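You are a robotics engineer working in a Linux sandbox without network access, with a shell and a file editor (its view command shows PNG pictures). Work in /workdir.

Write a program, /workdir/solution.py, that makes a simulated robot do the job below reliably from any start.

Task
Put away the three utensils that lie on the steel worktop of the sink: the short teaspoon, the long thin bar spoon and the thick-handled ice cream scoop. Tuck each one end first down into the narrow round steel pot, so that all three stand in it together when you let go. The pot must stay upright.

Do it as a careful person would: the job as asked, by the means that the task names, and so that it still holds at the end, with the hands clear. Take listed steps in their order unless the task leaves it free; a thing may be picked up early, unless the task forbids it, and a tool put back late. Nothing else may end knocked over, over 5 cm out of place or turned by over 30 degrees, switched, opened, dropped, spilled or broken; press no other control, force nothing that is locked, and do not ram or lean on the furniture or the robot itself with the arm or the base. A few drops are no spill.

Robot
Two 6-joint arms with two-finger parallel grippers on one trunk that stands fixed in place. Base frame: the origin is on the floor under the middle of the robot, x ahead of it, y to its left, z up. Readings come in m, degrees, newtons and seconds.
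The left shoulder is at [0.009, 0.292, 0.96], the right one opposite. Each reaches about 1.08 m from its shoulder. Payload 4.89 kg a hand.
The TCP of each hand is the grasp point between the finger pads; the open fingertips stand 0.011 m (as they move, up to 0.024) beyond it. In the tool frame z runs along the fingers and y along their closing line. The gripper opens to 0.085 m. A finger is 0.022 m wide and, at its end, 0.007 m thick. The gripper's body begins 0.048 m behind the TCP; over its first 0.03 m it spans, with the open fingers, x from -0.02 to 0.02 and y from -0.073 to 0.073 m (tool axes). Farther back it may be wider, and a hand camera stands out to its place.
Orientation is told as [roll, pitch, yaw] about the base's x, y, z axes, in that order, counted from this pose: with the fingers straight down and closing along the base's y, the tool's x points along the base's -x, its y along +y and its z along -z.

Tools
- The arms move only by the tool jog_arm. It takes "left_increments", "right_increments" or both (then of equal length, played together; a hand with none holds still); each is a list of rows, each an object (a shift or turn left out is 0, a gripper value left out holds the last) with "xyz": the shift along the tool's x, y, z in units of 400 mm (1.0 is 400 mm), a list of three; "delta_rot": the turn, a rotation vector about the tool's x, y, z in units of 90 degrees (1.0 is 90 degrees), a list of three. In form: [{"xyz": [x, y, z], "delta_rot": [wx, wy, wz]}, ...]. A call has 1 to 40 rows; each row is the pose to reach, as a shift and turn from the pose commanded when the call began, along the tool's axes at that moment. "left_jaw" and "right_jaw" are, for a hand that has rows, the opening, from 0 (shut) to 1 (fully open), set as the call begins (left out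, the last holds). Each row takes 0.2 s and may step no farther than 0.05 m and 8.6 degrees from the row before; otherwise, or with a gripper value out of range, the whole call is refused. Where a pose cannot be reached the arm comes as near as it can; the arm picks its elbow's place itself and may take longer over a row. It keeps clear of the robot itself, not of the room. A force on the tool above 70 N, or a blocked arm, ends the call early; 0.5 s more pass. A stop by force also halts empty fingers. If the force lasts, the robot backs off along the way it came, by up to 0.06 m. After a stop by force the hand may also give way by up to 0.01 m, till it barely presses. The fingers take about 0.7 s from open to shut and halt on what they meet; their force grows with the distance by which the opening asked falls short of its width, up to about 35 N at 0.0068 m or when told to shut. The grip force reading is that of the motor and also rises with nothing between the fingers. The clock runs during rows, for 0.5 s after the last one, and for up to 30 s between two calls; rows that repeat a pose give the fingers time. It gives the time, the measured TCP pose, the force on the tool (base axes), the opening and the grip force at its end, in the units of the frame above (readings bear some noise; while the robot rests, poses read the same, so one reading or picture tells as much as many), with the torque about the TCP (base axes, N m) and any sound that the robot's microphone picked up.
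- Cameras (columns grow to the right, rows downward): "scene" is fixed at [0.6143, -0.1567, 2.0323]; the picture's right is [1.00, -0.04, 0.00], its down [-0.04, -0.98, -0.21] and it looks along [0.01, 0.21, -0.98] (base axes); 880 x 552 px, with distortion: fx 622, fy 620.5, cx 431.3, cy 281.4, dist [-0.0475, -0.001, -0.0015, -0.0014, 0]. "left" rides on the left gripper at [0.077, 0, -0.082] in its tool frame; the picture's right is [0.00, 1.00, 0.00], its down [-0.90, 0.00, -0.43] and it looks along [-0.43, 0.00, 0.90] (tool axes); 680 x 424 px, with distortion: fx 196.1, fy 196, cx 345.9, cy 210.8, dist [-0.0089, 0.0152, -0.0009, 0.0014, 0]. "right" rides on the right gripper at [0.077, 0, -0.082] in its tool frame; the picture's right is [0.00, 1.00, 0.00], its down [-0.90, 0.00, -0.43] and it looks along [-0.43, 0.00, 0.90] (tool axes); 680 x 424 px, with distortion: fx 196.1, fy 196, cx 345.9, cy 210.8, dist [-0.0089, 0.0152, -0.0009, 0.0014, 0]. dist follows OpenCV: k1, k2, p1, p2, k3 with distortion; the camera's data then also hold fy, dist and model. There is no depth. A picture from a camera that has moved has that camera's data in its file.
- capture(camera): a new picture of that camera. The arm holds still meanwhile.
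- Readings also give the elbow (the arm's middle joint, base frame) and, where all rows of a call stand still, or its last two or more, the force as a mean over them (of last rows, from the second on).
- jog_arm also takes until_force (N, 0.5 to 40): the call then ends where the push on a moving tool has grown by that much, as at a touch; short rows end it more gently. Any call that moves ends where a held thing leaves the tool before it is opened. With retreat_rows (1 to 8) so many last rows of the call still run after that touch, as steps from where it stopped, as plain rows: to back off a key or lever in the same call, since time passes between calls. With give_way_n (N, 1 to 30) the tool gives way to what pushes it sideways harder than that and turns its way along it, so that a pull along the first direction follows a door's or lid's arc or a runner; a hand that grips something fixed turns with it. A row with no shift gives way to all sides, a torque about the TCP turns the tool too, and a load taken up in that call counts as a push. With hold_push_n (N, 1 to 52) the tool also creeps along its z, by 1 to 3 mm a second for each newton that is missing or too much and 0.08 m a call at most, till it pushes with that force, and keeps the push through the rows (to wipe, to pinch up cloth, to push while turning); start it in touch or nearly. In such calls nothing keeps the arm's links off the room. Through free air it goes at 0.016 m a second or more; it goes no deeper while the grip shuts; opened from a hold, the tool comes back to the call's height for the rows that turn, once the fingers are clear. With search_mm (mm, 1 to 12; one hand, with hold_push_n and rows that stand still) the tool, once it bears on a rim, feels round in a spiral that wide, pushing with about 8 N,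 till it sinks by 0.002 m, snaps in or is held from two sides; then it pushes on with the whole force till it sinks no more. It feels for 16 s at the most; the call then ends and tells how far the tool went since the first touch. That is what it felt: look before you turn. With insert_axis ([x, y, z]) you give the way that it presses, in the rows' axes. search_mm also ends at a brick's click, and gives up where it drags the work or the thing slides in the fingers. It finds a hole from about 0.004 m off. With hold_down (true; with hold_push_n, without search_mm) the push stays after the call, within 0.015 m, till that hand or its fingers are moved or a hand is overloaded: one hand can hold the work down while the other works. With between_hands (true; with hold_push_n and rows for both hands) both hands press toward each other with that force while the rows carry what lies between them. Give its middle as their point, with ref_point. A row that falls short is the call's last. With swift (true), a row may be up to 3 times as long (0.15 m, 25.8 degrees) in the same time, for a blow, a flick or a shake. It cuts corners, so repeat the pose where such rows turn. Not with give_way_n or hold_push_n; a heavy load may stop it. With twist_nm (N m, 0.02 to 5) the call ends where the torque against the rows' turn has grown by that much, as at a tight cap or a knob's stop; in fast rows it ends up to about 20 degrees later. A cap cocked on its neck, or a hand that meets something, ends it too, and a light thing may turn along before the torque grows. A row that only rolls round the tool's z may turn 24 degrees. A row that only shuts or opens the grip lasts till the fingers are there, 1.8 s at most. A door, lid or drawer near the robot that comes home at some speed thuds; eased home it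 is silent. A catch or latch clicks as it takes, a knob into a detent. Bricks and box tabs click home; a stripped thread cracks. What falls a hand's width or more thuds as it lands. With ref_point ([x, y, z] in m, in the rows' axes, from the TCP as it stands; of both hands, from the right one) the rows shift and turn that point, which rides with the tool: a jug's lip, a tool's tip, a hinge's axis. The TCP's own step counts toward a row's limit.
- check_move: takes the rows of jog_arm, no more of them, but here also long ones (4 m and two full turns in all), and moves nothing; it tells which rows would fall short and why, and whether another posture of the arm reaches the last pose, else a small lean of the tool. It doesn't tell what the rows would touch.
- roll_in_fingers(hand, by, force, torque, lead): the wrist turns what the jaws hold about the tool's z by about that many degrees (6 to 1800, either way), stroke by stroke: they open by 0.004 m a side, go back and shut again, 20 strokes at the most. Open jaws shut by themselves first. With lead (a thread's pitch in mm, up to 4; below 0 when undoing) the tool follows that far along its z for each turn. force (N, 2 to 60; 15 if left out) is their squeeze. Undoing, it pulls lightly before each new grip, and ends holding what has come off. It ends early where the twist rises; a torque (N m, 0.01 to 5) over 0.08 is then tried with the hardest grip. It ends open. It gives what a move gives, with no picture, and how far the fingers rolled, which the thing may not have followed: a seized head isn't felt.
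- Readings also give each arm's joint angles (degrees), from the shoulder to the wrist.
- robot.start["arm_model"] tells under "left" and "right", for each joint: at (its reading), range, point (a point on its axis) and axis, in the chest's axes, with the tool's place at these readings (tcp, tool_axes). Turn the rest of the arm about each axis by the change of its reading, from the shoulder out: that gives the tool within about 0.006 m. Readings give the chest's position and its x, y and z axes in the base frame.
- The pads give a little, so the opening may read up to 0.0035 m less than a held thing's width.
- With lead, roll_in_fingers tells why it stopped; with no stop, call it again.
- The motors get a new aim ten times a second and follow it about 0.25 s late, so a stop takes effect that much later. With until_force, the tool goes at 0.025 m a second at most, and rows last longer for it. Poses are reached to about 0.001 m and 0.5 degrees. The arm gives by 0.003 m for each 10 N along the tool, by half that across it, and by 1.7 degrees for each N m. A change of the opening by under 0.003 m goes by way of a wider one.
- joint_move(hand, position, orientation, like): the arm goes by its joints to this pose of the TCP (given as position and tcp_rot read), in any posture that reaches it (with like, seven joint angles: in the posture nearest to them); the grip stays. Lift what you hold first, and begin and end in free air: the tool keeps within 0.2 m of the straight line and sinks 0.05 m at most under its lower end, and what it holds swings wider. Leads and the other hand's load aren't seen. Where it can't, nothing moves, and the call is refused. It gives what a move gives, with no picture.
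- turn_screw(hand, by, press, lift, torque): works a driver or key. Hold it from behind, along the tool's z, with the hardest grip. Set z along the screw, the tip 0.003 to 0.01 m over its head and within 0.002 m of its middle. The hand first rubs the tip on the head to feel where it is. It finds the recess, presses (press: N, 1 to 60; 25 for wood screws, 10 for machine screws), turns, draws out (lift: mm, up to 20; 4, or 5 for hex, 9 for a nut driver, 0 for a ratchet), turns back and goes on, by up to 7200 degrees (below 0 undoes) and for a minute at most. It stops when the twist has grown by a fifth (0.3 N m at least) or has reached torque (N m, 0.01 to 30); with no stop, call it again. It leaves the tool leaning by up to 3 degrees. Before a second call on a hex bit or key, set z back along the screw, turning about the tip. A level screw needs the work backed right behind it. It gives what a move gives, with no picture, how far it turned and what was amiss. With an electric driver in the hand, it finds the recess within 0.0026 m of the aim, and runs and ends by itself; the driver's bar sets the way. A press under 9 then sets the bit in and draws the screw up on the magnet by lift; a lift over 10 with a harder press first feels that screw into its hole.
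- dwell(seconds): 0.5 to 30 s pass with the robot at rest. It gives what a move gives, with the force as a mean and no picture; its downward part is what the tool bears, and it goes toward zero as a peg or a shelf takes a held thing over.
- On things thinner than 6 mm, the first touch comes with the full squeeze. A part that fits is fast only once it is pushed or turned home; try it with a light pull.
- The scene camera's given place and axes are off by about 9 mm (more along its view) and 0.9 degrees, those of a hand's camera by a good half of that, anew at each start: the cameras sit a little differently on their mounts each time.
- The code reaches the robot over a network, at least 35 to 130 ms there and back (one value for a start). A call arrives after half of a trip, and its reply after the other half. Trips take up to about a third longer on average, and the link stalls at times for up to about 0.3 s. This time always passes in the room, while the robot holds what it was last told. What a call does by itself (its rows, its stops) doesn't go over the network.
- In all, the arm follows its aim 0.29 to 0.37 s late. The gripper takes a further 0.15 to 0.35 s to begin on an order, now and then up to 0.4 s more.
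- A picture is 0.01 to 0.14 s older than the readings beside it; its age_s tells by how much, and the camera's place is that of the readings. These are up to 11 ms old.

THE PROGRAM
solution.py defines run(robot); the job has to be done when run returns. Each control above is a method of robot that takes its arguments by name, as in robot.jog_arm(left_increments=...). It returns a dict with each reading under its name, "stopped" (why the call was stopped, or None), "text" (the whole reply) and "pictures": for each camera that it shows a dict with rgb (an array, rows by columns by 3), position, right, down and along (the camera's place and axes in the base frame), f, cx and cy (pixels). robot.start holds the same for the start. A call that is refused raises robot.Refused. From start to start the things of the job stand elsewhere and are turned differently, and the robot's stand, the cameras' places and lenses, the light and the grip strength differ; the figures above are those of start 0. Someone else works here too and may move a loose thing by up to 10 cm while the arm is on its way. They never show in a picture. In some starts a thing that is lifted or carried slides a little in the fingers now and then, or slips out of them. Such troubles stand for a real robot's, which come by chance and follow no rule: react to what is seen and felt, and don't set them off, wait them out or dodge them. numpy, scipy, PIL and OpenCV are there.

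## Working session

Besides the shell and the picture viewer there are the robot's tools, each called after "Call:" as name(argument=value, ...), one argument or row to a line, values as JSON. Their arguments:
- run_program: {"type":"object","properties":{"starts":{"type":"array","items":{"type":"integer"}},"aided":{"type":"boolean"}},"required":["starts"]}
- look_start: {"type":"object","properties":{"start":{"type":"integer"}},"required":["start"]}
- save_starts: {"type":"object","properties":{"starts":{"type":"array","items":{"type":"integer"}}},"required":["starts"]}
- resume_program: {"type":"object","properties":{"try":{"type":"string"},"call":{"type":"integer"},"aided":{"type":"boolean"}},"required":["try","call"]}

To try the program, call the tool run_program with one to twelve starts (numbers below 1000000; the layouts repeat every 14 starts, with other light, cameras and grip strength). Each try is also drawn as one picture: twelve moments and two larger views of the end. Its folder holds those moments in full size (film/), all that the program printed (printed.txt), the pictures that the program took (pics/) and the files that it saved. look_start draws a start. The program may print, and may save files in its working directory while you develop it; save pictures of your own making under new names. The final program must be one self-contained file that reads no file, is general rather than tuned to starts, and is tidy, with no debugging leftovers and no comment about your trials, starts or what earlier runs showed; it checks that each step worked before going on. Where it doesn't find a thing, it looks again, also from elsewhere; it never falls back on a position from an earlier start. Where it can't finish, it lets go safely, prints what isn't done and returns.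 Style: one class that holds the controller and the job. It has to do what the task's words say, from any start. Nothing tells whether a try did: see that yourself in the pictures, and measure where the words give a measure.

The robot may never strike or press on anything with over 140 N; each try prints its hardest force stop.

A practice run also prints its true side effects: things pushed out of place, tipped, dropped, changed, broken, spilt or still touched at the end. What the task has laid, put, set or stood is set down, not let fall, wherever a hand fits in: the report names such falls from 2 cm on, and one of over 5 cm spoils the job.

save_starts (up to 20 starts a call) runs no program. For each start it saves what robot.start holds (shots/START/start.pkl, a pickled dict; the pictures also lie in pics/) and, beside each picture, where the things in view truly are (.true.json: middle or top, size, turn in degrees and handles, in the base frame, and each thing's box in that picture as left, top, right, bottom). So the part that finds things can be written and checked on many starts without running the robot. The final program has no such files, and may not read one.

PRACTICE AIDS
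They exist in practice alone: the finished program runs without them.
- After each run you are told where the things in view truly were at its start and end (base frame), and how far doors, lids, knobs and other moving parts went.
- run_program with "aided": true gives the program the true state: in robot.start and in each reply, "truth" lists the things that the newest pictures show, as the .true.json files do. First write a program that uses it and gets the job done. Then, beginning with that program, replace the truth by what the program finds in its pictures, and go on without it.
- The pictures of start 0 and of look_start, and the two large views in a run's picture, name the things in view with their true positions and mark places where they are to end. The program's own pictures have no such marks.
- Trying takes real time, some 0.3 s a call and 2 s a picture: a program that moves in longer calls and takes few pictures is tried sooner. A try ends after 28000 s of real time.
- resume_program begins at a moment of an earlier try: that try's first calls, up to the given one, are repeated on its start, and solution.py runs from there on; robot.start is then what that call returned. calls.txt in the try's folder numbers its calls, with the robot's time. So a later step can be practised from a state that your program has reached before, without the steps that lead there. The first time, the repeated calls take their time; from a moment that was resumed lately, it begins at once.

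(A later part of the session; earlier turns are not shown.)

```bash
cd /workdir; cat dev/p2_vision.py
```

```text
# ---------------------------------------------------------------- vision
# Polished steel has no colour or brightness of its own, so things are found by the directions
# of the edges along their outlines.

def edge_field(rgb, blur):
    """Per pixel the edge's doubled angle as a vector, long on a crisp edge of any contrast."""
    light = cv2.GaussianBlur(np.log(rgb.astype(np.float32).mean(-1) + 20), (0, 0), blur)
    gx, gy = (cv2.Scharr(light, -1, dx, 1 - dx, scale=1 / 32) for dx in (1, 0))
    energy = gx * gx + gy * gy
    scale = 0.5 * energy + 0.7 * cv2.GaussianBlur(energy, (0, 0), 2.5 * blur) + (0.014 / blur) ** 2
    return np.dstack([gx * gx - gy * gy, 2 * gx * gy]) / scale[..., None]


def make_view(picture):
    axes = np.stack([picture[k] for k in ("right", "down", "along")], -1)
    rgb = np.asarray(picture["rgb"], np.uint8)
    edges = edge_field(rgb, 0.8)
    return Record(pose=pose(picture["position"], Rotation.from_matrix(axes).as_matrix()), rgb=rgb,
                  focal=np.array([picture["f"], picture.get("fy", picture["f"])]),
                  centre=np.array([picture["cx"], picture["cy"]]), dist=picture.get("dist", np.zeros(5)),
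                  clear=np.ones(rgb.shape[:2], np.float32), pot=None,
                  edges=edges, soft_edges=cv2.GaussianBlur(edges, (0, 0), 1.5))


def project(view, points):
    d = (points - place(view.pose)) @ view.pose[:3, :3]
    x, y = (np.clip(d[..., i] / np.maximum(d[..., 2], 1e-3), -2, 2) for i in (0, 1))
    k1, k2, p1, p2, k3 = view.dist
    r2 = x * x + y * y
    k = 1 + r2 * (k1 + r2 * (k2 + r2 * k3))
    return view.centre + view.focal * np.stack([x * k + 2 * p1 * x * y + p2 * (r2 + 2 * x * x),
                                                y * k + p1 * (r2 + 2 * y * y) + 2 * p2 * x * y], -1)


def sample(image, pixels):
    """Values at pixels (rows, columns, 2); 0 outside the picture."""
    return cv2.remap(image, pixels.astype(np.float32), None, cv2.INTER_LINEAR)


def contour(thing, T, eye):
    """The outline's strokes (poses, strokes, 2, 3) of a thing at the poses T, as seen from eye."""
    ends = thing.outline.reshape(-1, 5)
    points = carry(T, ends[:, :3])
    if ends[:, 3:].any():
        sight = unit(points - eye)
        aside = unit(np.cross(T[:, None, :3, 0], sight))
        points = points + ends[:, 3:4] * np.cross(sight, aside) + ends[:, 4:5] * aside
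    return points.reshape(len(T), -1, 2, 3)


def doubled(run):
    """What edge_field shows on an edge that runs this way."""
    x, y = np.moveaxis(unit(run), -1, 0)
    return np.stack([y * y - x * x, -2 * x * y], -1)


def behind_wall(points, eye, pot):
    """Which points in the pot its wall hides from eye."""
    rim = WORKTOP + POT_HEIGHT
    through = eye + (points - eye) * (rim - eye[2]) / np.minimum(points[..., 2:] - eye[2], -1e-3)
    return (points[..., 2] < rim) & (flat_distance(through, pot) > POT_BORE - 0.003)


def probe(view, thing, T, soft):
    """For each of the poses T and each stroke: how well it shows, whether it is in view, and its length in pixels."""
    points = contour(thing, T, place(view.pose))
    ends = project(view, points)
    middle, run = ends.mean(2), ends[:, :, 1] - ends[:, :, 0]
    clear = sample(view.clear, middle)
    if view.pot is not None:
        clear = clear * ~behind_wall(points[:, :, 0], place(view.pose), view.pot)
    found = dot(sample(view.soft_edges if soft else view.edges, middle), doubled(run))
    return np.maximum(found, -0.3), clear, np.linalg.norm(run, axis=-1)


def match(view, thing, T, soft=False):
    """How well each part's outline shows at each of the poses T, and how much of it is in view."""
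    found, clear, _ = probe(view, thing, T, soft)
    share = np.eye(len(thing.weights))[thing.part]
    share /= share.sum(0)
    return (found * clear) @ share, clear @ share


def evidence(views, thing, T, soft=False):
    """How many pixels of the outline show, and how many are in view: (2, views, poses)."""
    counts = []
    for view in views:
        found, clear, length = probe(view, thing, T, soft)
        weight = clear * np.minimum(length, 5)
        counts.append((dot(found, weight), weight.sum(1)))
    return np.swapaxes(counts, 0, 1)


def joint_merit(thing, found, seen):
    """A mean over the parts in view that is low where any one of them is missing, or little is in view."""
    weights = thing.weights * np.minimum(seen + 1e-6, 0.5) / 0.5
    mean = np.exp(dot(np.log(np.maximum(found / np.maximum(seen, 0.15), 0.03)), weights) / weights.sum(-1))
    return mean * np.minimum(1, 0.15 + 1.2 * seen @ thing.weights)


def climb(merit, start, spread, rounds=5, draws=150):
    """Seeks the best parameters near start by drawing ever closer around the best so far."""
    rng = np.random.default_rng(0)
    best = mean = np.array(start, float)
    root = np.diag(np.array(spread, float))
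    for _ in range(rounds):
        tries = np.vstack([best, mean, mean + rng.standard_normal((draws, len(best))) @ root])
        elite = tries[np.argsort(-merit(tries))[:draws // 10]]
        best, mean = elite[0], elite.mean(0)
        root = np.linalg.cholesky(np.atleast_2d(np.cov(elite.T)) + 0.15 * root.T @ root).T
    return best


def refine(merit, start, spread):
    """Fits parameters to pictures, first to blurred edges and then to sharp ones."""
    best = climb(lambda tries: merit(tries, True), start, spread, 4)
    return climb(lambda tries: merit(tries, False), best, np.array(spread) / 3, 5, 100)


def fit(view, thing, poses_of, start, spread, prior):
    """Fits a pose to one view; its score is how well all parts stand out from the clutter round them."""
    def merit(tries, soft):
        return match(view, thing, poses_of(tries), soft)[0] @ thing.weights - 0.004 * ((tries / prior) ** 2).sum(1)

    best = refine(merit, start, spread)
    T = poses_of(best[None])
    (found,), (seen,) = match(view, thing, T)
    (clutter,), (around,) = match(view, thing.halo, T)
    found = found - seen * np.maximum(clutter, 0) / np.maximum(around, 0.3)
    return Record(values=best, pose=T[0], score=joint_merit(thing, found, seen))


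def fit_in_space(views, thing, poses_of, tries, spread, oddness, count):
    """Fits a pose to several views from the best few distinct tries, so as to account for the most edges.

    oddness tells for parameters how many pixels of outline it takes to make them credible.
    """
    def merit(values, soft):
        shown, seen = evidence(views, thing, poses_of(values), soft).sum(1)
        return shown - (0.15 if soft else 0.25) * seen - oddness(values)

    merits, ends, fits = merit(tries, True), carry(poses_of(tries), thing.ends), []
    for _ in range(count):
        fits.append(refine(merit, tries[merits.argmax()], spread))
        merits[np.linalg.norm(ends - ends[merits.argmax()], axis=-1).max(1) < 0.012] = -np.inf
    best = fits[merit(np.array(fits), False).argmax()]
    T = poses_of(best[None])
    shown, seen = evidence(views, thing, T)[..., 0]
    clutter, around = evidence(views, thing.halo, T)[..., 0]
    shown -= seen * np.maximum(clutter, 0) / (around + 1)
    return Record(values=best, pose=T[0], score=shown.sum() / (seen.sum() + 40), scores=shown / (seen + 40))


def top_view(view, centre, reach, height, step):
    """The pixels of a square of the level plane at this height, and the places that they show."""
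    x, y = np.meshgrid(*(centre[i] + np.arange(-reach[i], reach[i], step) for i in (0, 1)))
    places = np.dstack([x, y, np.full_like(x, height)])
    return project(view, places), places


def fit_lying(view, thing, T):
    """Fits a thing at rest on the worktop near the pose T; it may seem a little nearer or farther than it is."""
    sight = carry(T, thing.outline[:, 0, :3]).mean(0) - place(view.pose)

    def poses_of(v):
        return pose(v[:, 3:] * sight) @ lying(*(v[:, :3] + [*place(T)[:2], azimuth(T[:3, 0])]).T)

    found = fit(view, thing, poses_of, np.zeros(4), [0.002, 0.002, 0.014, 0.01], [1, 1, 9, 0.008])
    found.pose = poses_of(found.values[None] * [1, 1, thing is not POT, 0])[0]
    return found


def search(view, thing, centre, reach, count=6):
    """The best fits of a thing at rest on the worktop within reach (x, y) of centre, best first.

    Its bowl (the pot's rim) is sought all over a top view; the handle is then tried all round each find.
    """
    step, half = 0.002, 20
    bowl = Record(outline=thing.outline[thing.part == 0])
    middle = bowl.outline[..., :3].mean((0, 1))
    height = WORKTOP + middle[2]
    pixels, places = top_view(view, centre, np.add(reach, half * step + middle[0]), height, step / 2)
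    clear = cv2.erode(sample(view.clear, pixels), np.ones((5, 5)))
    field = edge_field(sample(view.rgb, pixels), 1.1) * clear[..., None]
    field = cv2.GaussianBlur(field, (0, 0), 1.3)[::2, ::2]
    places = places[::2, ::2][half:-half, half:-half]
    answers = []
    for yaw in np.arange(0, 360, 360 if thing is POT or thing is SCOOP else 20) * DEG:
        ends = (bowl.outline[..., :3] - middle) @ turned(yaw * EZ)[:2, :3].T
        cell = np.rint(ends.mean(1) / step).astype(int) + half
        stencil = np.zeros((2 * half + 1, 2 * half + 1, 2), np.float32)
        np.add.at(stencil, (cell[:, 1], cell[:, 0]), doubled(ends[:, 1] - ends[:, 0]))
        answers.append(cv2.matchTemplate(field, stencil, cv2.TM_CCORR))
    straight = np.linalg.norm(cv2.GaussianBlur(field, (0, 0), 7), axis=-1)[half:-half, half:-half]
    answer = np.max(answers, 0) / len(bowl.outline) - 0.8 * straight
    peaks = np.argwhere(answer == maximum_filter(answer, 4))
    yaws = np.arange(0, 360, 360 if thing is POT else 1.5) * DEG
    guesses = []
    for i, j in peaks[np.argsort(-answer[tuple(peaks.T)])[:15 * count]]:
        T = lying(*places[i, j, :2], yaws) @ pose(-middle[0] * EX)
        merit = joint_merit(thing, *match(view, thing, T, soft=True))
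        for k in (merit.argmax(), (merit * (np.cos(yaws - yaws[merit.argmax()]) < 0.9)).argmax())[:len(yaws)]:
            if np.all(np.abs(place(T[k]) - centre)[:2] < reach):
                guesses.append((merit[k], T[k]))
    guesses.sort(key=lambda guess: -guess[0])
    return sorted((fit_lying(view, thing, T) for _, T in guesses[:count]), key=lambda found: -found.score)


def fit_standing(views, thing, pot):
    """The best fit of a utensil that leans in the pot, which stands at the place pot."""
    foot_radius, stem_radius = POT_BORE - thing.radii[0], POT_BORE - min(thing.radii[14], 0.008)

    def poses_of(v):
        lean, skew, roll, foot_in, stem_in, raised = v.T[:, :, None]
        foot = (pot - (foot_radius - foot_in) * heading((lean + skew)[:, 0])
                + (POT_FLOOR + thing.radii[0] + raised) * EZ)
        stem = pot + (stem_radius - stem_in) * heading(lean[:, 0]) + POT_HEIGHT * EZ
        return standing(thing, foot, stem - foot, -heading((lean + roll)[:, 0]))

    def oddness(v):
        return 2 * v[:, 1] ** 2 + ((v[:, 3:] / np.where(v[:, 3:] > 0, 0.006, 0.002)) ** 2).sum(1)

    tries = grid(np.arange(0, 360, 5) * DEG, np.arange(-100, 101, 20) * DEG, np.arange(0, 360, 40) * DEG, [0], [0], [0])
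    return fit_in_space(views, thing, poses_of, tries, [0.06, 0.2, 0.3, 0.003, 0.003, 0.003], oddness, 6)


def orange_votes(view, places):
    """For places on the worktop, how well a spray bottle there would account for the orange in view."""
    hue, saturation, value = np.moveaxis(cv2.cvtColor(view.rgb, cv2.COLOR_RGB2HSV), -1, 0)
    orange = cv2.morphologyEx(((hue < 22) & (saturation > 165) & (value > 110)).astype(np.uint8),
                              cv2.MORPH_OPEN, np.ones((2, 2)))
    away = cv2.distanceTransform(1 - orange, cv2.DIST_L2, 3)
    votes = 0
    for height in (0.06, 0.22):
        points = places + height * EZ
        pixels = project(view, points)
        depth = (points - place(view.pose)) @ view.pose[:3, 2]
        miss = sample(np.minimum(away, 500), pixels) * depth / view.focal[0]
        votes = votes + np.exp(-(miss / 0.04) ** 2) * (sample(np.ones_like(away), pixels) > 0.99) * (depth > 0.05)
    return votes


def cover(view, centres, radii):
    """Marks what these balls hide."""
    depths = (centres - place(view.pose)) @ view.pose[:3, 2]
    for pixel, depth, radius in zip(project(view, centres), depths, np.broadcast_to(radii, len(centres))):
        if depth > 0.03:
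            cv2.circle(view.clear, tuple(np.rint(pixel).astype(int).tolist()), int(radius * view.focal[0] / depth) + 2, 0, -1)


def cover_fingers(view, tool, gap):
    """Marks what a hand hides from its own camera."""
    tip, half = fingertips(gap), gap / 2
    pad = grid((-0.012, 0.012), (half - 0.001, half + 0.011), (tip + 0.001, tip - 0.04))
    linkage = np.vstack([pad[1::2], [(0.012, 0.075, -0.035), (0.02, 0.075, -0.075), (0.02, 0.012, -0.075)]])
    palm = grid((-0.04, 0.04), (-0.04, 0.04), (-0.08,)).tolist() + grid((-0.02, 0.02), (-0.02, 0.02), (-0.05,)).tolist()
    for corners in (pad, pad * [1, -1, 1], linkage, linkage * [1, -1, 1], np.array(palm)):
        cv2.fillConvexPoly(view.clear, cv2.convexHull(np.rint(project(view, carry(tool, corners))).astype(np.int32)), 0)


def camera_mount(view, tool):
    """The true pose of a hand's camera in the tool frame, from where it sees the open finger pads."""
    given = np.linalg.inv(tool) @ view.pose

    def poses_of(v):
        return view.pose @ np.linalg.inv(given @ pose(v[:, :3]) @ turned(v[:, 3:]))

    across = np.arange(-0.012, 0.013, 0.002)
    tries = grid(across, across, np.arange(-0.021, 0.022, 0.003), [0], [0], [0])
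    start = tries[match(view, PADS, poses_of(tries), soft=True)[0][:, 0].argmax()]
    found = fit(view, PADS, poses_of, start, [0.001] * 3 + [0.004] * 3, np.array([0.004, 0.004, 0.007] + [0.007] * 3))
    return np.linalg.inv(found.pose) @ view.pose if match(view, PADS, found.pose[None])[0].item() > 0.5 else given


def fit_held(views, thing, T, tool, gap):
    """Fits a utensil that was taken at the pose T between the fingers, and may since have slid or swung."""
    pinch = (fingertips(gap) - 0.008) * EZ
    usual = np.array([0.003, 0.001, 0.002, 0.03, 0.008, 0.15])

    def poses_of(v):
        slid = pose(v[:, :3]) @ turned(v[:, 3:4] * EY + v[:, 4:5] * EZ, pinch)
        return tool @ slid @ np.linalg.inv(tool) @ T @ thing.spine @ turned(v[:, 5:] * EX) @ np.linalg.inv(thing.spine)

    def oddness(v):
        return 3 * np.log1p((v / usual) ** 2).sum(1) + ((v / usual) ** 2) @ [0.1, 2, 0.2, 0.1, 2, 0.1]

    tries = grid(np.arange(-0.02, 0.021, 0.004), [0], np.arange(-0.009, 0.01, 0.003), np.arange(-30, 31, 1.0) * DEG, [0], [0])
    return fit_in_space(views, thing, poses_of, tries, [0.002, 0.001, 0.002, 0.012, 0.006, 0.15], oddness, 4)
```

```bash
cd /workdir; cat dev/p3_arm.py
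```

```text
# ---------------------------------------------------------------- arm and room
# Joints are in radians: swing, shoulder, elbow, wrist tilt, wrist swivel, wrist roll.

def read_arm(start, hand):
    model = start["arm_model"][hand]
    points = np.array(model["point"]) + start["chest position"]
    across, along = np.array(model["axis"][1]), np.array(model["axis"][6])
    limits = np.delete(model["range"], 2, 0) + [5.0, -5.0]
    limits[2, 0], limits[4] = 15, (25, 155)  # well away from a stretched elbow and a flat wrist
    return Record(side=1 if hand == "left" else -1, base=points[0], limits=limits * DEG,
                  offsets=(points[[1, 3, 5]] - points[0]) @ across,
                  upper=np.linalg.norm(np.cross(points[3] - points[1], across)),
                  fore=np.linalg.norm(np.cross(points[4] - points[3], across)),
                  wrist=np.linalg.norm(np.cross(points[6] - points[5], along)),
                  tool=abs((np.add(model["tcp"], start["chest position"]) - points[5]) @ along))


def joints_for(arm, T):
    """The joints, elbow up, that give these tool poses, and how far they are within their limits."""
    x, z = T[..., :3, 0], T[..., :3, 2]
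    hub = place(T) - arm.tool * z - arm.base
    swing = azimuth(hub) - np.arcsin(np.clip(arm.offsets[2] / np.hypot(hub[..., 0], hub[..., 1]), -1, 1))
    out = heading(swing)
    across = np.cross(EZ, out)
    link = unit(np.cross(z, across))
    wrist = hub - arm.wrist * link
    ahead, up = dot(wrist, out), wrist[..., 2]
    elbow = np.arccos(np.clip((ahead ** 2 + up ** 2 - arm.upper ** 2 - arm.fore ** 2)
                              / (2 * arm.upper * arm.fore), -1, 1))
    shoulder = np.arctan2(ahead, up) - np.arctan2(arm.fore * np.sin(elbow), arm.upper + arm.fore * np.cos(elbow))
    q = np.stack([-arm.side * swing, shoulder, elbow, shoulder + elbow + np.arctan2(link[..., 2], dot(link, out)),
                  np.arccos(np.clip(-arm.side * dot(z, across), -1, 1)),
                  arm.side * np.arctan2(dot(np.cross(link, x), z), -dot(link, x))], -1)
    return q, np.minimum(q - arm.limits[:, 0], arm.limits[:, 1] - q).min(-1)


def posture(arm, q):
    """The tool poses at these joints, with the centres and radii of balls that cover the arm."""
    swing, shoulder, elbow, tilt, swivel, roll = (q[..., i, None] for i in range(6))
    out = heading(-arm.side * swing[..., 0])
    across = np.cross(EZ, out)
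    bend = arm.base + arm.upper * (np.sin(shoulder) * out + np.cos(shoulder) * EZ)
    wrist = bend + arm.fore * (np.sin(shoulder + elbow) * out + np.cos(shoulder + elbow) * EZ)
    link = np.cos(tilt - shoulder - elbow) * out + np.sin(tilt - shoulder - elbow) * EZ
    z = np.sin(swivel) * np.cross(across, link) - arm.side * np.cos(swivel) * across
    x = arm.side * np.sin(roll) * np.cross(z, link) - np.cos(roll) * link
    knuckle = wrist + arm.offsets[2] * across
    hub = knuckle + arm.wrist * link
    balls = [(arm.base + t * (bend - arm.base) + arm.offsets[0] * across, 0.07) for t in (0.5, 0.75, 1)]
    balls += [(bend + t * (wrist - bend) + arm.offsets[1] * across, 0.055) for t in np.linspace(0, 1, 7)]
    balls += [(point, 0.05) for point in ((wrist + knuckle) / 2, knuckle - 0.025 * link, (knuckle + hub) / 2,
                                          hub - 0.025 * z, hub + 0.03 * z)]
    return (pose(hub + arm.tool * z, axes_from(x, z)), np.stack([ball[0] for ball in balls], -2),
            np.array([ball[1] for ball in balls]))


def fingertips(gap):
    """How far the fingertips stand beyond the TCP; they swing on links as they close."""
    return np.sqrt(0.057 ** 2 - (gap / 2 - 0.0055) ** 2) - 0.0328


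def hand_balls(gap):
    """Balls (x, y, z, radius) in the tool frame that cover the finger pads, and the rest of the hand."""
    tip, half = fingertips(gap), gap / 2
    pads = [(x, side * (half + 0.005), tip - back, 0.006)
            for x in (-0.006, 0.006) for side in (-1, 1) for back in (0.006, 0.017, 0.028)]
    body = [(0, side * y, z, radius) for side in (-1, 1)
            for y, z, radius in ((half + 0.008, tip - 0.048, 0.018), (0.033 + 0.4 * half, -0.045, 0.02),
                                 (0.052, -0.07, 0.022))]
    body += [(0, 0, -0.08, 0.036), (0, 0, -0.12, 0.043), (0, 0, -0.165, 0.043),
             (0.082, 0, -0.092, 0.032), (0.055, 0, -0.12, 0.026)]
    return np.array(pads), np.array(body)


def arm_balls(arm, T, gap):
    """The centres and radii of balls that cover an arm with its hand at the tool pose T."""
    _, centres, radii = posture(arm, joints_for(arm, T)[0])
    balls = np.vstack(hand_balls(gap))
    return np.vstack([centres, carry(T, balls[:, :3])]), np.r_[radii, balls[:, 3]]


def distances(points, room):
    """From each point to the nearest obstacle other than the worktop."""
    def past(side, above):
        return np.where((side > 0) & (above > 0), np.hypot(side, above), np.maximum(side, above))

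    nearest = BACK_WALL - points[..., 0]
    for centre, radius, top in room.posts:
        nearest = np.minimum(nearest, past(flat_distance(points, centre) - radius, points[..., 2] - top))
    if room.pot is not None:
        wall = np.abs(flat_distance(points, room.pot) - (POT_RADIUS + POT_BORE) / 2) - (POT_RADIUS - POT_BORE) / 2
        nearest = np.minimum(nearest, past(wall, points[..., 2] - WORKTOP - POT_HEIGHT))
    flat = points.reshape(-1, 3).astype(np.float32)
    for centres, radii in room.balls:
        middle = centres.mean(0)
        near = np.linalg.norm(flat - middle, axis=1) < (np.linalg.norm(centres - middle, axis=1) + radii).max() + 0.12
        gaps = np.full(len(flat), np.inf)
        gaps[near] = (cdist(flat[near], centres) - radii).min(1)
        nearest = np.minimum(nearest, gaps.reshape(nearest.shape))
    return nearest


def clearance(points, radii, room, worktop=True):
    """The least free space around balls (..., n, 3)."""
    free = distances(points, room)
    return ((np.minimum(free, points[..., 2] - WORKTOP) if worktop else free) - radii).min(-1)


def free_space(arm, T, gap, room, load=None, low=False):
    """The room to spare for an arm, its hand and its load at these tool poses, and its joints' slack.

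    The load is given as balls in the tool frame. With low, the fingers may come down to the worktop.
    """
    q, slack = joints_for(arm, T)
    _, centres, radii = posture(arm, q)
    pads, body = hand_balls(gap)
    free = [clearance(centres, radii + 0.012, room), clearance(carry(T, body[:, :3]), body[:, 3] + 0.002, room),
            clearance(carry(T, pads[:, :3]), pads[:, 3], room, not low)]
    if load:
        free.append(clearance(carry(T, load[0]), load[1], room))
    return np.min(free, 0), slack


def lack(value, wanted, scale):
    """A cost for falling short of what is wanted."""
    return (np.maximum(wanted - value, 0) / scale) ** 2


def joint_travel(arm, T0, T1):
    return np.abs(joints_for(arm, T0)[0] - joints_for(arm, T1)[0]) @ [1, 1, 0.7, 0.5, 0.5, 0.35]


def lowest_corner(T, gap):
    """The height of the fingertips' lowest corner."""
    up = T[..., 2, :]
    return (up[..., 3] + fingertips(gap) * up[..., 2]
            - 0.009 * np.abs(up[..., 0]) - (gap / 2 + 0.005) * np.abs(up[..., 1]))


def hold_on(grip, tilt, roll, flipped):
    """A way to hold a lying utensil: the tool's pose in its frame, the fingers just off the worktop.

    The fingers point toward the handle's end by tilt; the camera is on that side unless flipped.
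    """
    x, height, width = grip
    axes = (turned(roll * DEG * EX) @ turned(tilt * DEG * EY))[:3, :3] @ FINGERS_DOWN
    tool = pose((x, 0, height), axes * [-1, -1, 1] if flipped else axes)
    lowest = min(lowest_corner(tool, width), lowest_corner(tool, width + PLAY))
    return Record(tool=tool @ pose((0.0006 - lowest) / axes[2, 2] * EZ), width=width, kind=(x, tilt, flipped),
                  cost=(tilt / 35) ** 2 + abs(roll) / 8)


def holds_for_pot(thing):
    return [hold_on(*way) for way in itertools.product(thing.grips, thing.tilts, thing.rolls, (False, True))]


def holds_for_shifting(thing):
    tilts = (0, -15, 15, -28, 28, -40, 40)
    return [hold_on(grip, tilt, roll, flipped) for grip, tilt, roll, flipped
            in itertools.product(thing.grips + thing.other_grips, tilts, thing.rolls, (False, True))
            if abs(tilt) < 3500 * grip[1] - 3]  # a leaning fingertip passes over what lies low


def grasp_cost(arm, T, width, room):
    """The cost of coming down to these tool poses at the worktop and leaving them; infinite if it can't be done."""
    way = np.stack([T, T @ pose(-0.03 * EZ), T @ pose(-0.07 * EZ), pose(0.04 * EZ) @ T])
    free, slack = (v.min(0) for v in free_space(arm, way, width + PLAY, room, low=True))
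    return np.where((free > 0) & (slack > 0), lack(free, 0.015, 0.008) + lack(slack, 15 * DEG, 12 * DEG), np.inf)


def way_into_pot(thing, pot, v):
    """Poses (7, n) of a utensil that keeps its lean on the way from the pot's floor up over its mouth.

    v holds (x, y) from the pot's axis of the foot, of the stem at the rim and of the foot where it
    enters, then the heading that the utensil faces and the share of its sink that is used.
    """
    heights = (POT_FLOOR + thing.radii[0] + thing.sink * np.clip(v[:, 7], 0, 1), POT_HEIGHT, POT_HEIGHT + thing.radii[0])
    foot, stem, entry = (pot + np.insert(v[:, 2 * i:2 * i + 2], 2, z, 1) for i, z in enumerate(heights))
    feet = [foot + share * (entry - foot) for share in np.linspace(0, 1, 5)] + [entry + z * EZ for z in (0.015, 0.04)]
    return standing(thing, np.stack(feet), stem - foot, heading(v[:, 6]))


def plan_insertion(arm, thing, grasp, width, room, guess=None):
    """The best way into the pot for a utensil that has the tool at the pose grasp in its frame.

    It has room to spare, and ends much as the utensil will lean by itself, away from the robot.
    """
    wall = Record(posts=[], pot=room.pot, balls=[])
    rest = Record(posts=room.posts, pot=None, balls=room.balls)
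    wall_gaps = np.array([0.003, 0.004, 0.005, 0.007, 0.012, 0.012, 0.012])[:, None]

    def judge_utensil(way):
        balls = carry(way, thing.balls)
        inside = POT_BORE - thing.radii[0] - flat_distance(balls[:, :, 0], room.pot)
        to_wall = np.minimum(clearance(balls, thing.radii, wall, False), inside)
        to_rest = clearance(balls, thing.radii, rest, False)
        lean, drop = (way[0] @ thing.spine)[:, :2, 0], balls[0, :, 0, 2] - WORKTOP - POT_FLOOR - thing.radii[0]
        cost = (lack(to_wall, wall_gaps, 0.003).max(0) + lack(to_rest, wall_gaps + 0.002, 0.003).max(0) + (drop / 0.02) ** 2
                + 5 * (0.55 - np.linalg.norm(lean, axis=1)) + lack(lean[:, 0], 0.3, 0.6))
        return cost + 100 * ((to_wall.min(0) < 0) | (to_rest.min(0) < -0.004))

    def judge_arm(way):
        tools = way[[0, 0, 2, 4, 6]] @ grasp
        tools[1] = tools[1] @ pose(-0.06 * EZ)
        free, slack = (np.vstack(pair).min(0) for pair in zip(free_space(arm, tools[:2], thing.release, room),
                                                              free_space(arm, tools[2:], width, room)))
        return lack(free, 0.007, 0.003) + lack(slack, 15 * DEG, 8 * DEG) + 100 * ((free < 0.001) | (slack < 0))

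    def judge(v):
        way = way_into_pot(thing, room.pot, v)
        return judge_utensil(way) + judge_arm(way)

    starts = [guess]
    if guess is None:
        rng, count = np.random.default_rng(0), 2500
        foot, stem, entry = (heading(rng.uniform(0, 7, count))[:, :2] * rng.uniform(0.1, 1, (count, 1)) ** 0.3
                             * (POT_BORE - thing.radii[0] - 0.003) for _ in range(3))
        tries = np.column_stack([foot, stem, (foot + stem + entry) / 3, rng.uniform(0, 7, count), np.full(count, 0.85)])
        tries = tries[np.argsort(judge_utensil(way_into_pot(thing, room.pot, tries)))[:250]]
        tries = (tries[:, None] + np.outer(np.arange(0, 360, 20) * DEG, np.eye(8)[6])).reshape(-1, 8)
        tries = tries[joints_for(arm, way_into_pot(thing, room.pot, tries)[0] @ grasp)[1] > 0][:1200]
        starts = tries[np.argsort(judge(tries))[:4]] if len(tries) else []
    ends = [climb(lambda v: -judge(v), start, [0.004] * 6 + [0.2, 0.08], 7, 100) for start in starts]
    cost, values = min(((judge(end[None])[0], end) for end in ends), key=lambda end: end[0], default=(np.inf, None))
    return Record(cost=cost if cost < 100 else np.inf, values=values)


def viewpoints(arm, target):
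    """Tool poses from which the hand's camera has target in the free middle of its view."""
    yaw, lean, swerve, distance = grid(np.arange(0, 360, 40) * DEG, np.array([0, 20, 35, 48, 60]) * DEG,
                                       np.arange(-120, 121, 24) * DEG, (0.18, 0.22, 0.27, 0.33, 0.4)).T
    z = np.sin(lean)[:, None] * heading(azimuth(target - arm.base) + swerve) - np.cos(lean)[:, None] * EZ
    axes = axes_from(np.cross(heading(yaw + swerve), z), z)
    return pose(target, axes) @ pose(-np.outer(distance, unit(EZ - 0.15 * EX)) - HAND_CAMERA)


def stride(T, step):
    """The running length of a series of poses, in steps of this many metres or the like in degrees."""
    shift = np.linalg.norm(np.diff(place(T), axis=0), axis=-1) / step
    turn = Rotation.from_matrix(np.swapaxes(T[:-1, :3, :3], 1, 2) @ T[1:, :3, :3]).magnitude() / DEG
    return np.r_[0, np.cumsum(np.maximum(shift, turn / min(7, 200 * step + 1)) + 1e-6)]


def rows_along(way, step):
    """Poses on a way (a function of shares from 0 to 1), a step apart and closer near its two ends."""
    shares = np.linspace(0, 1, 40)
    lengths = stride(way(shares), step)
    count = int(np.ceil(lengths[-1] + min(lengths[-1], 2.0)))
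    pace = np.minimum(1, np.minimum(np.arange(1, count + 1), np.arange(count, 0, -1)) / 3)
    return way(np.interp(np.cumsum(pace) / pace.sum() * lengths[-1], lengths, shares))


def straight(T0, T1):
    turn = Rotation.from_matrix(T0[:3, :3].T @ T1[:3, :3]).as_rotvec()
    return lambda shares: pose(place(T0) + np.outer(shares, place(T1) - place(T0)),
                               T0[:3, :3] @ turned(np.outer(shares, turn))[:, :3, :3])


def swung(arm, T0, T1, point):
    """The way on which the tool turns as the joints have it while a point of its frame goes straight."""
    ends = np.stack([T0, T1])
    (q0, q1), (p0, p1) = joints_for(arm, ends)[0], carry(ends, point[None])[:, 0]
    return lambda shares: pose(p0 + np.outer(shares, p1 - p0),
                               posture(arm, q0 + np.outer(shares, q1 - q0))[0][:, :3, :3]) @ pose(-point)


def parked(arm):
    return pose((0.38, 0.45 * arm.side, 1.25), FINGERS_DOWN)


def plan_route(arm, start, goal, gap, room, load):
    """The legs of a short way between two tool poses that keeps well clear of everything, or None."""
    point = load[0].mean(0) if load else np.zeros(3)
    stops = [start, goal, parked(arm)]
    for T in (start, goal):
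        inward = unit((arm.base - place(T)) * [1, 1, 0])
        stops += [pose(up * EZ + back * inward) @ T for up, back in ((0.05, 0), (0.13, 0.03), (0.25, 0.1), (0.06, 0.15))]
        stops.append(T @ pose(-0.08 * EZ))
    at_stops = free_space(arm, np.stack(stops), gap, room, load)[0]
    needed = np.r_[np.minimum(at_stops[:2] - 0.003, 0.008), np.full(len(stops) - 2, 0.008)]
    costs = np.zeros((len(stops), len(stops)))
    for i, j in itertools.combinations(range(len(stops)), 2):
        way = swung(arm, stops[i], stops[j], point)
        T = way(np.linspace(0, 1, 3 + int(stride(way(np.linspace(0, 1, 6)), 0.015)[-1])))
        free, slack = free_space(arm, T, gap, room, load)
        smooth = np.abs(np.diff(joints_for(arm, T)[0], axis=0)).max() < 25 * DEG
        if smooth and slack.min() > -4 * DEG and free.min() > min(needed[i], needed[j]):
            risk = lack(free, 0.05, 0.015) + (lack(carry(T, point[None])[:, 0, 0], 0.72, 0.04) if load else 0)
            costs[i, j] = 4 + stride(T, 0.015)[-1] * (1 + risk.mean())
    before = shortest_path(costs, directed=False, indices=0, return_predecessors=True)[1]
    legs, last = [], 1
    while before[last] >= 0:
        legs.insert(0, swung(arm, stops[before[last]], stops[last], point))
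        last = before[last]
    return legs or None
```

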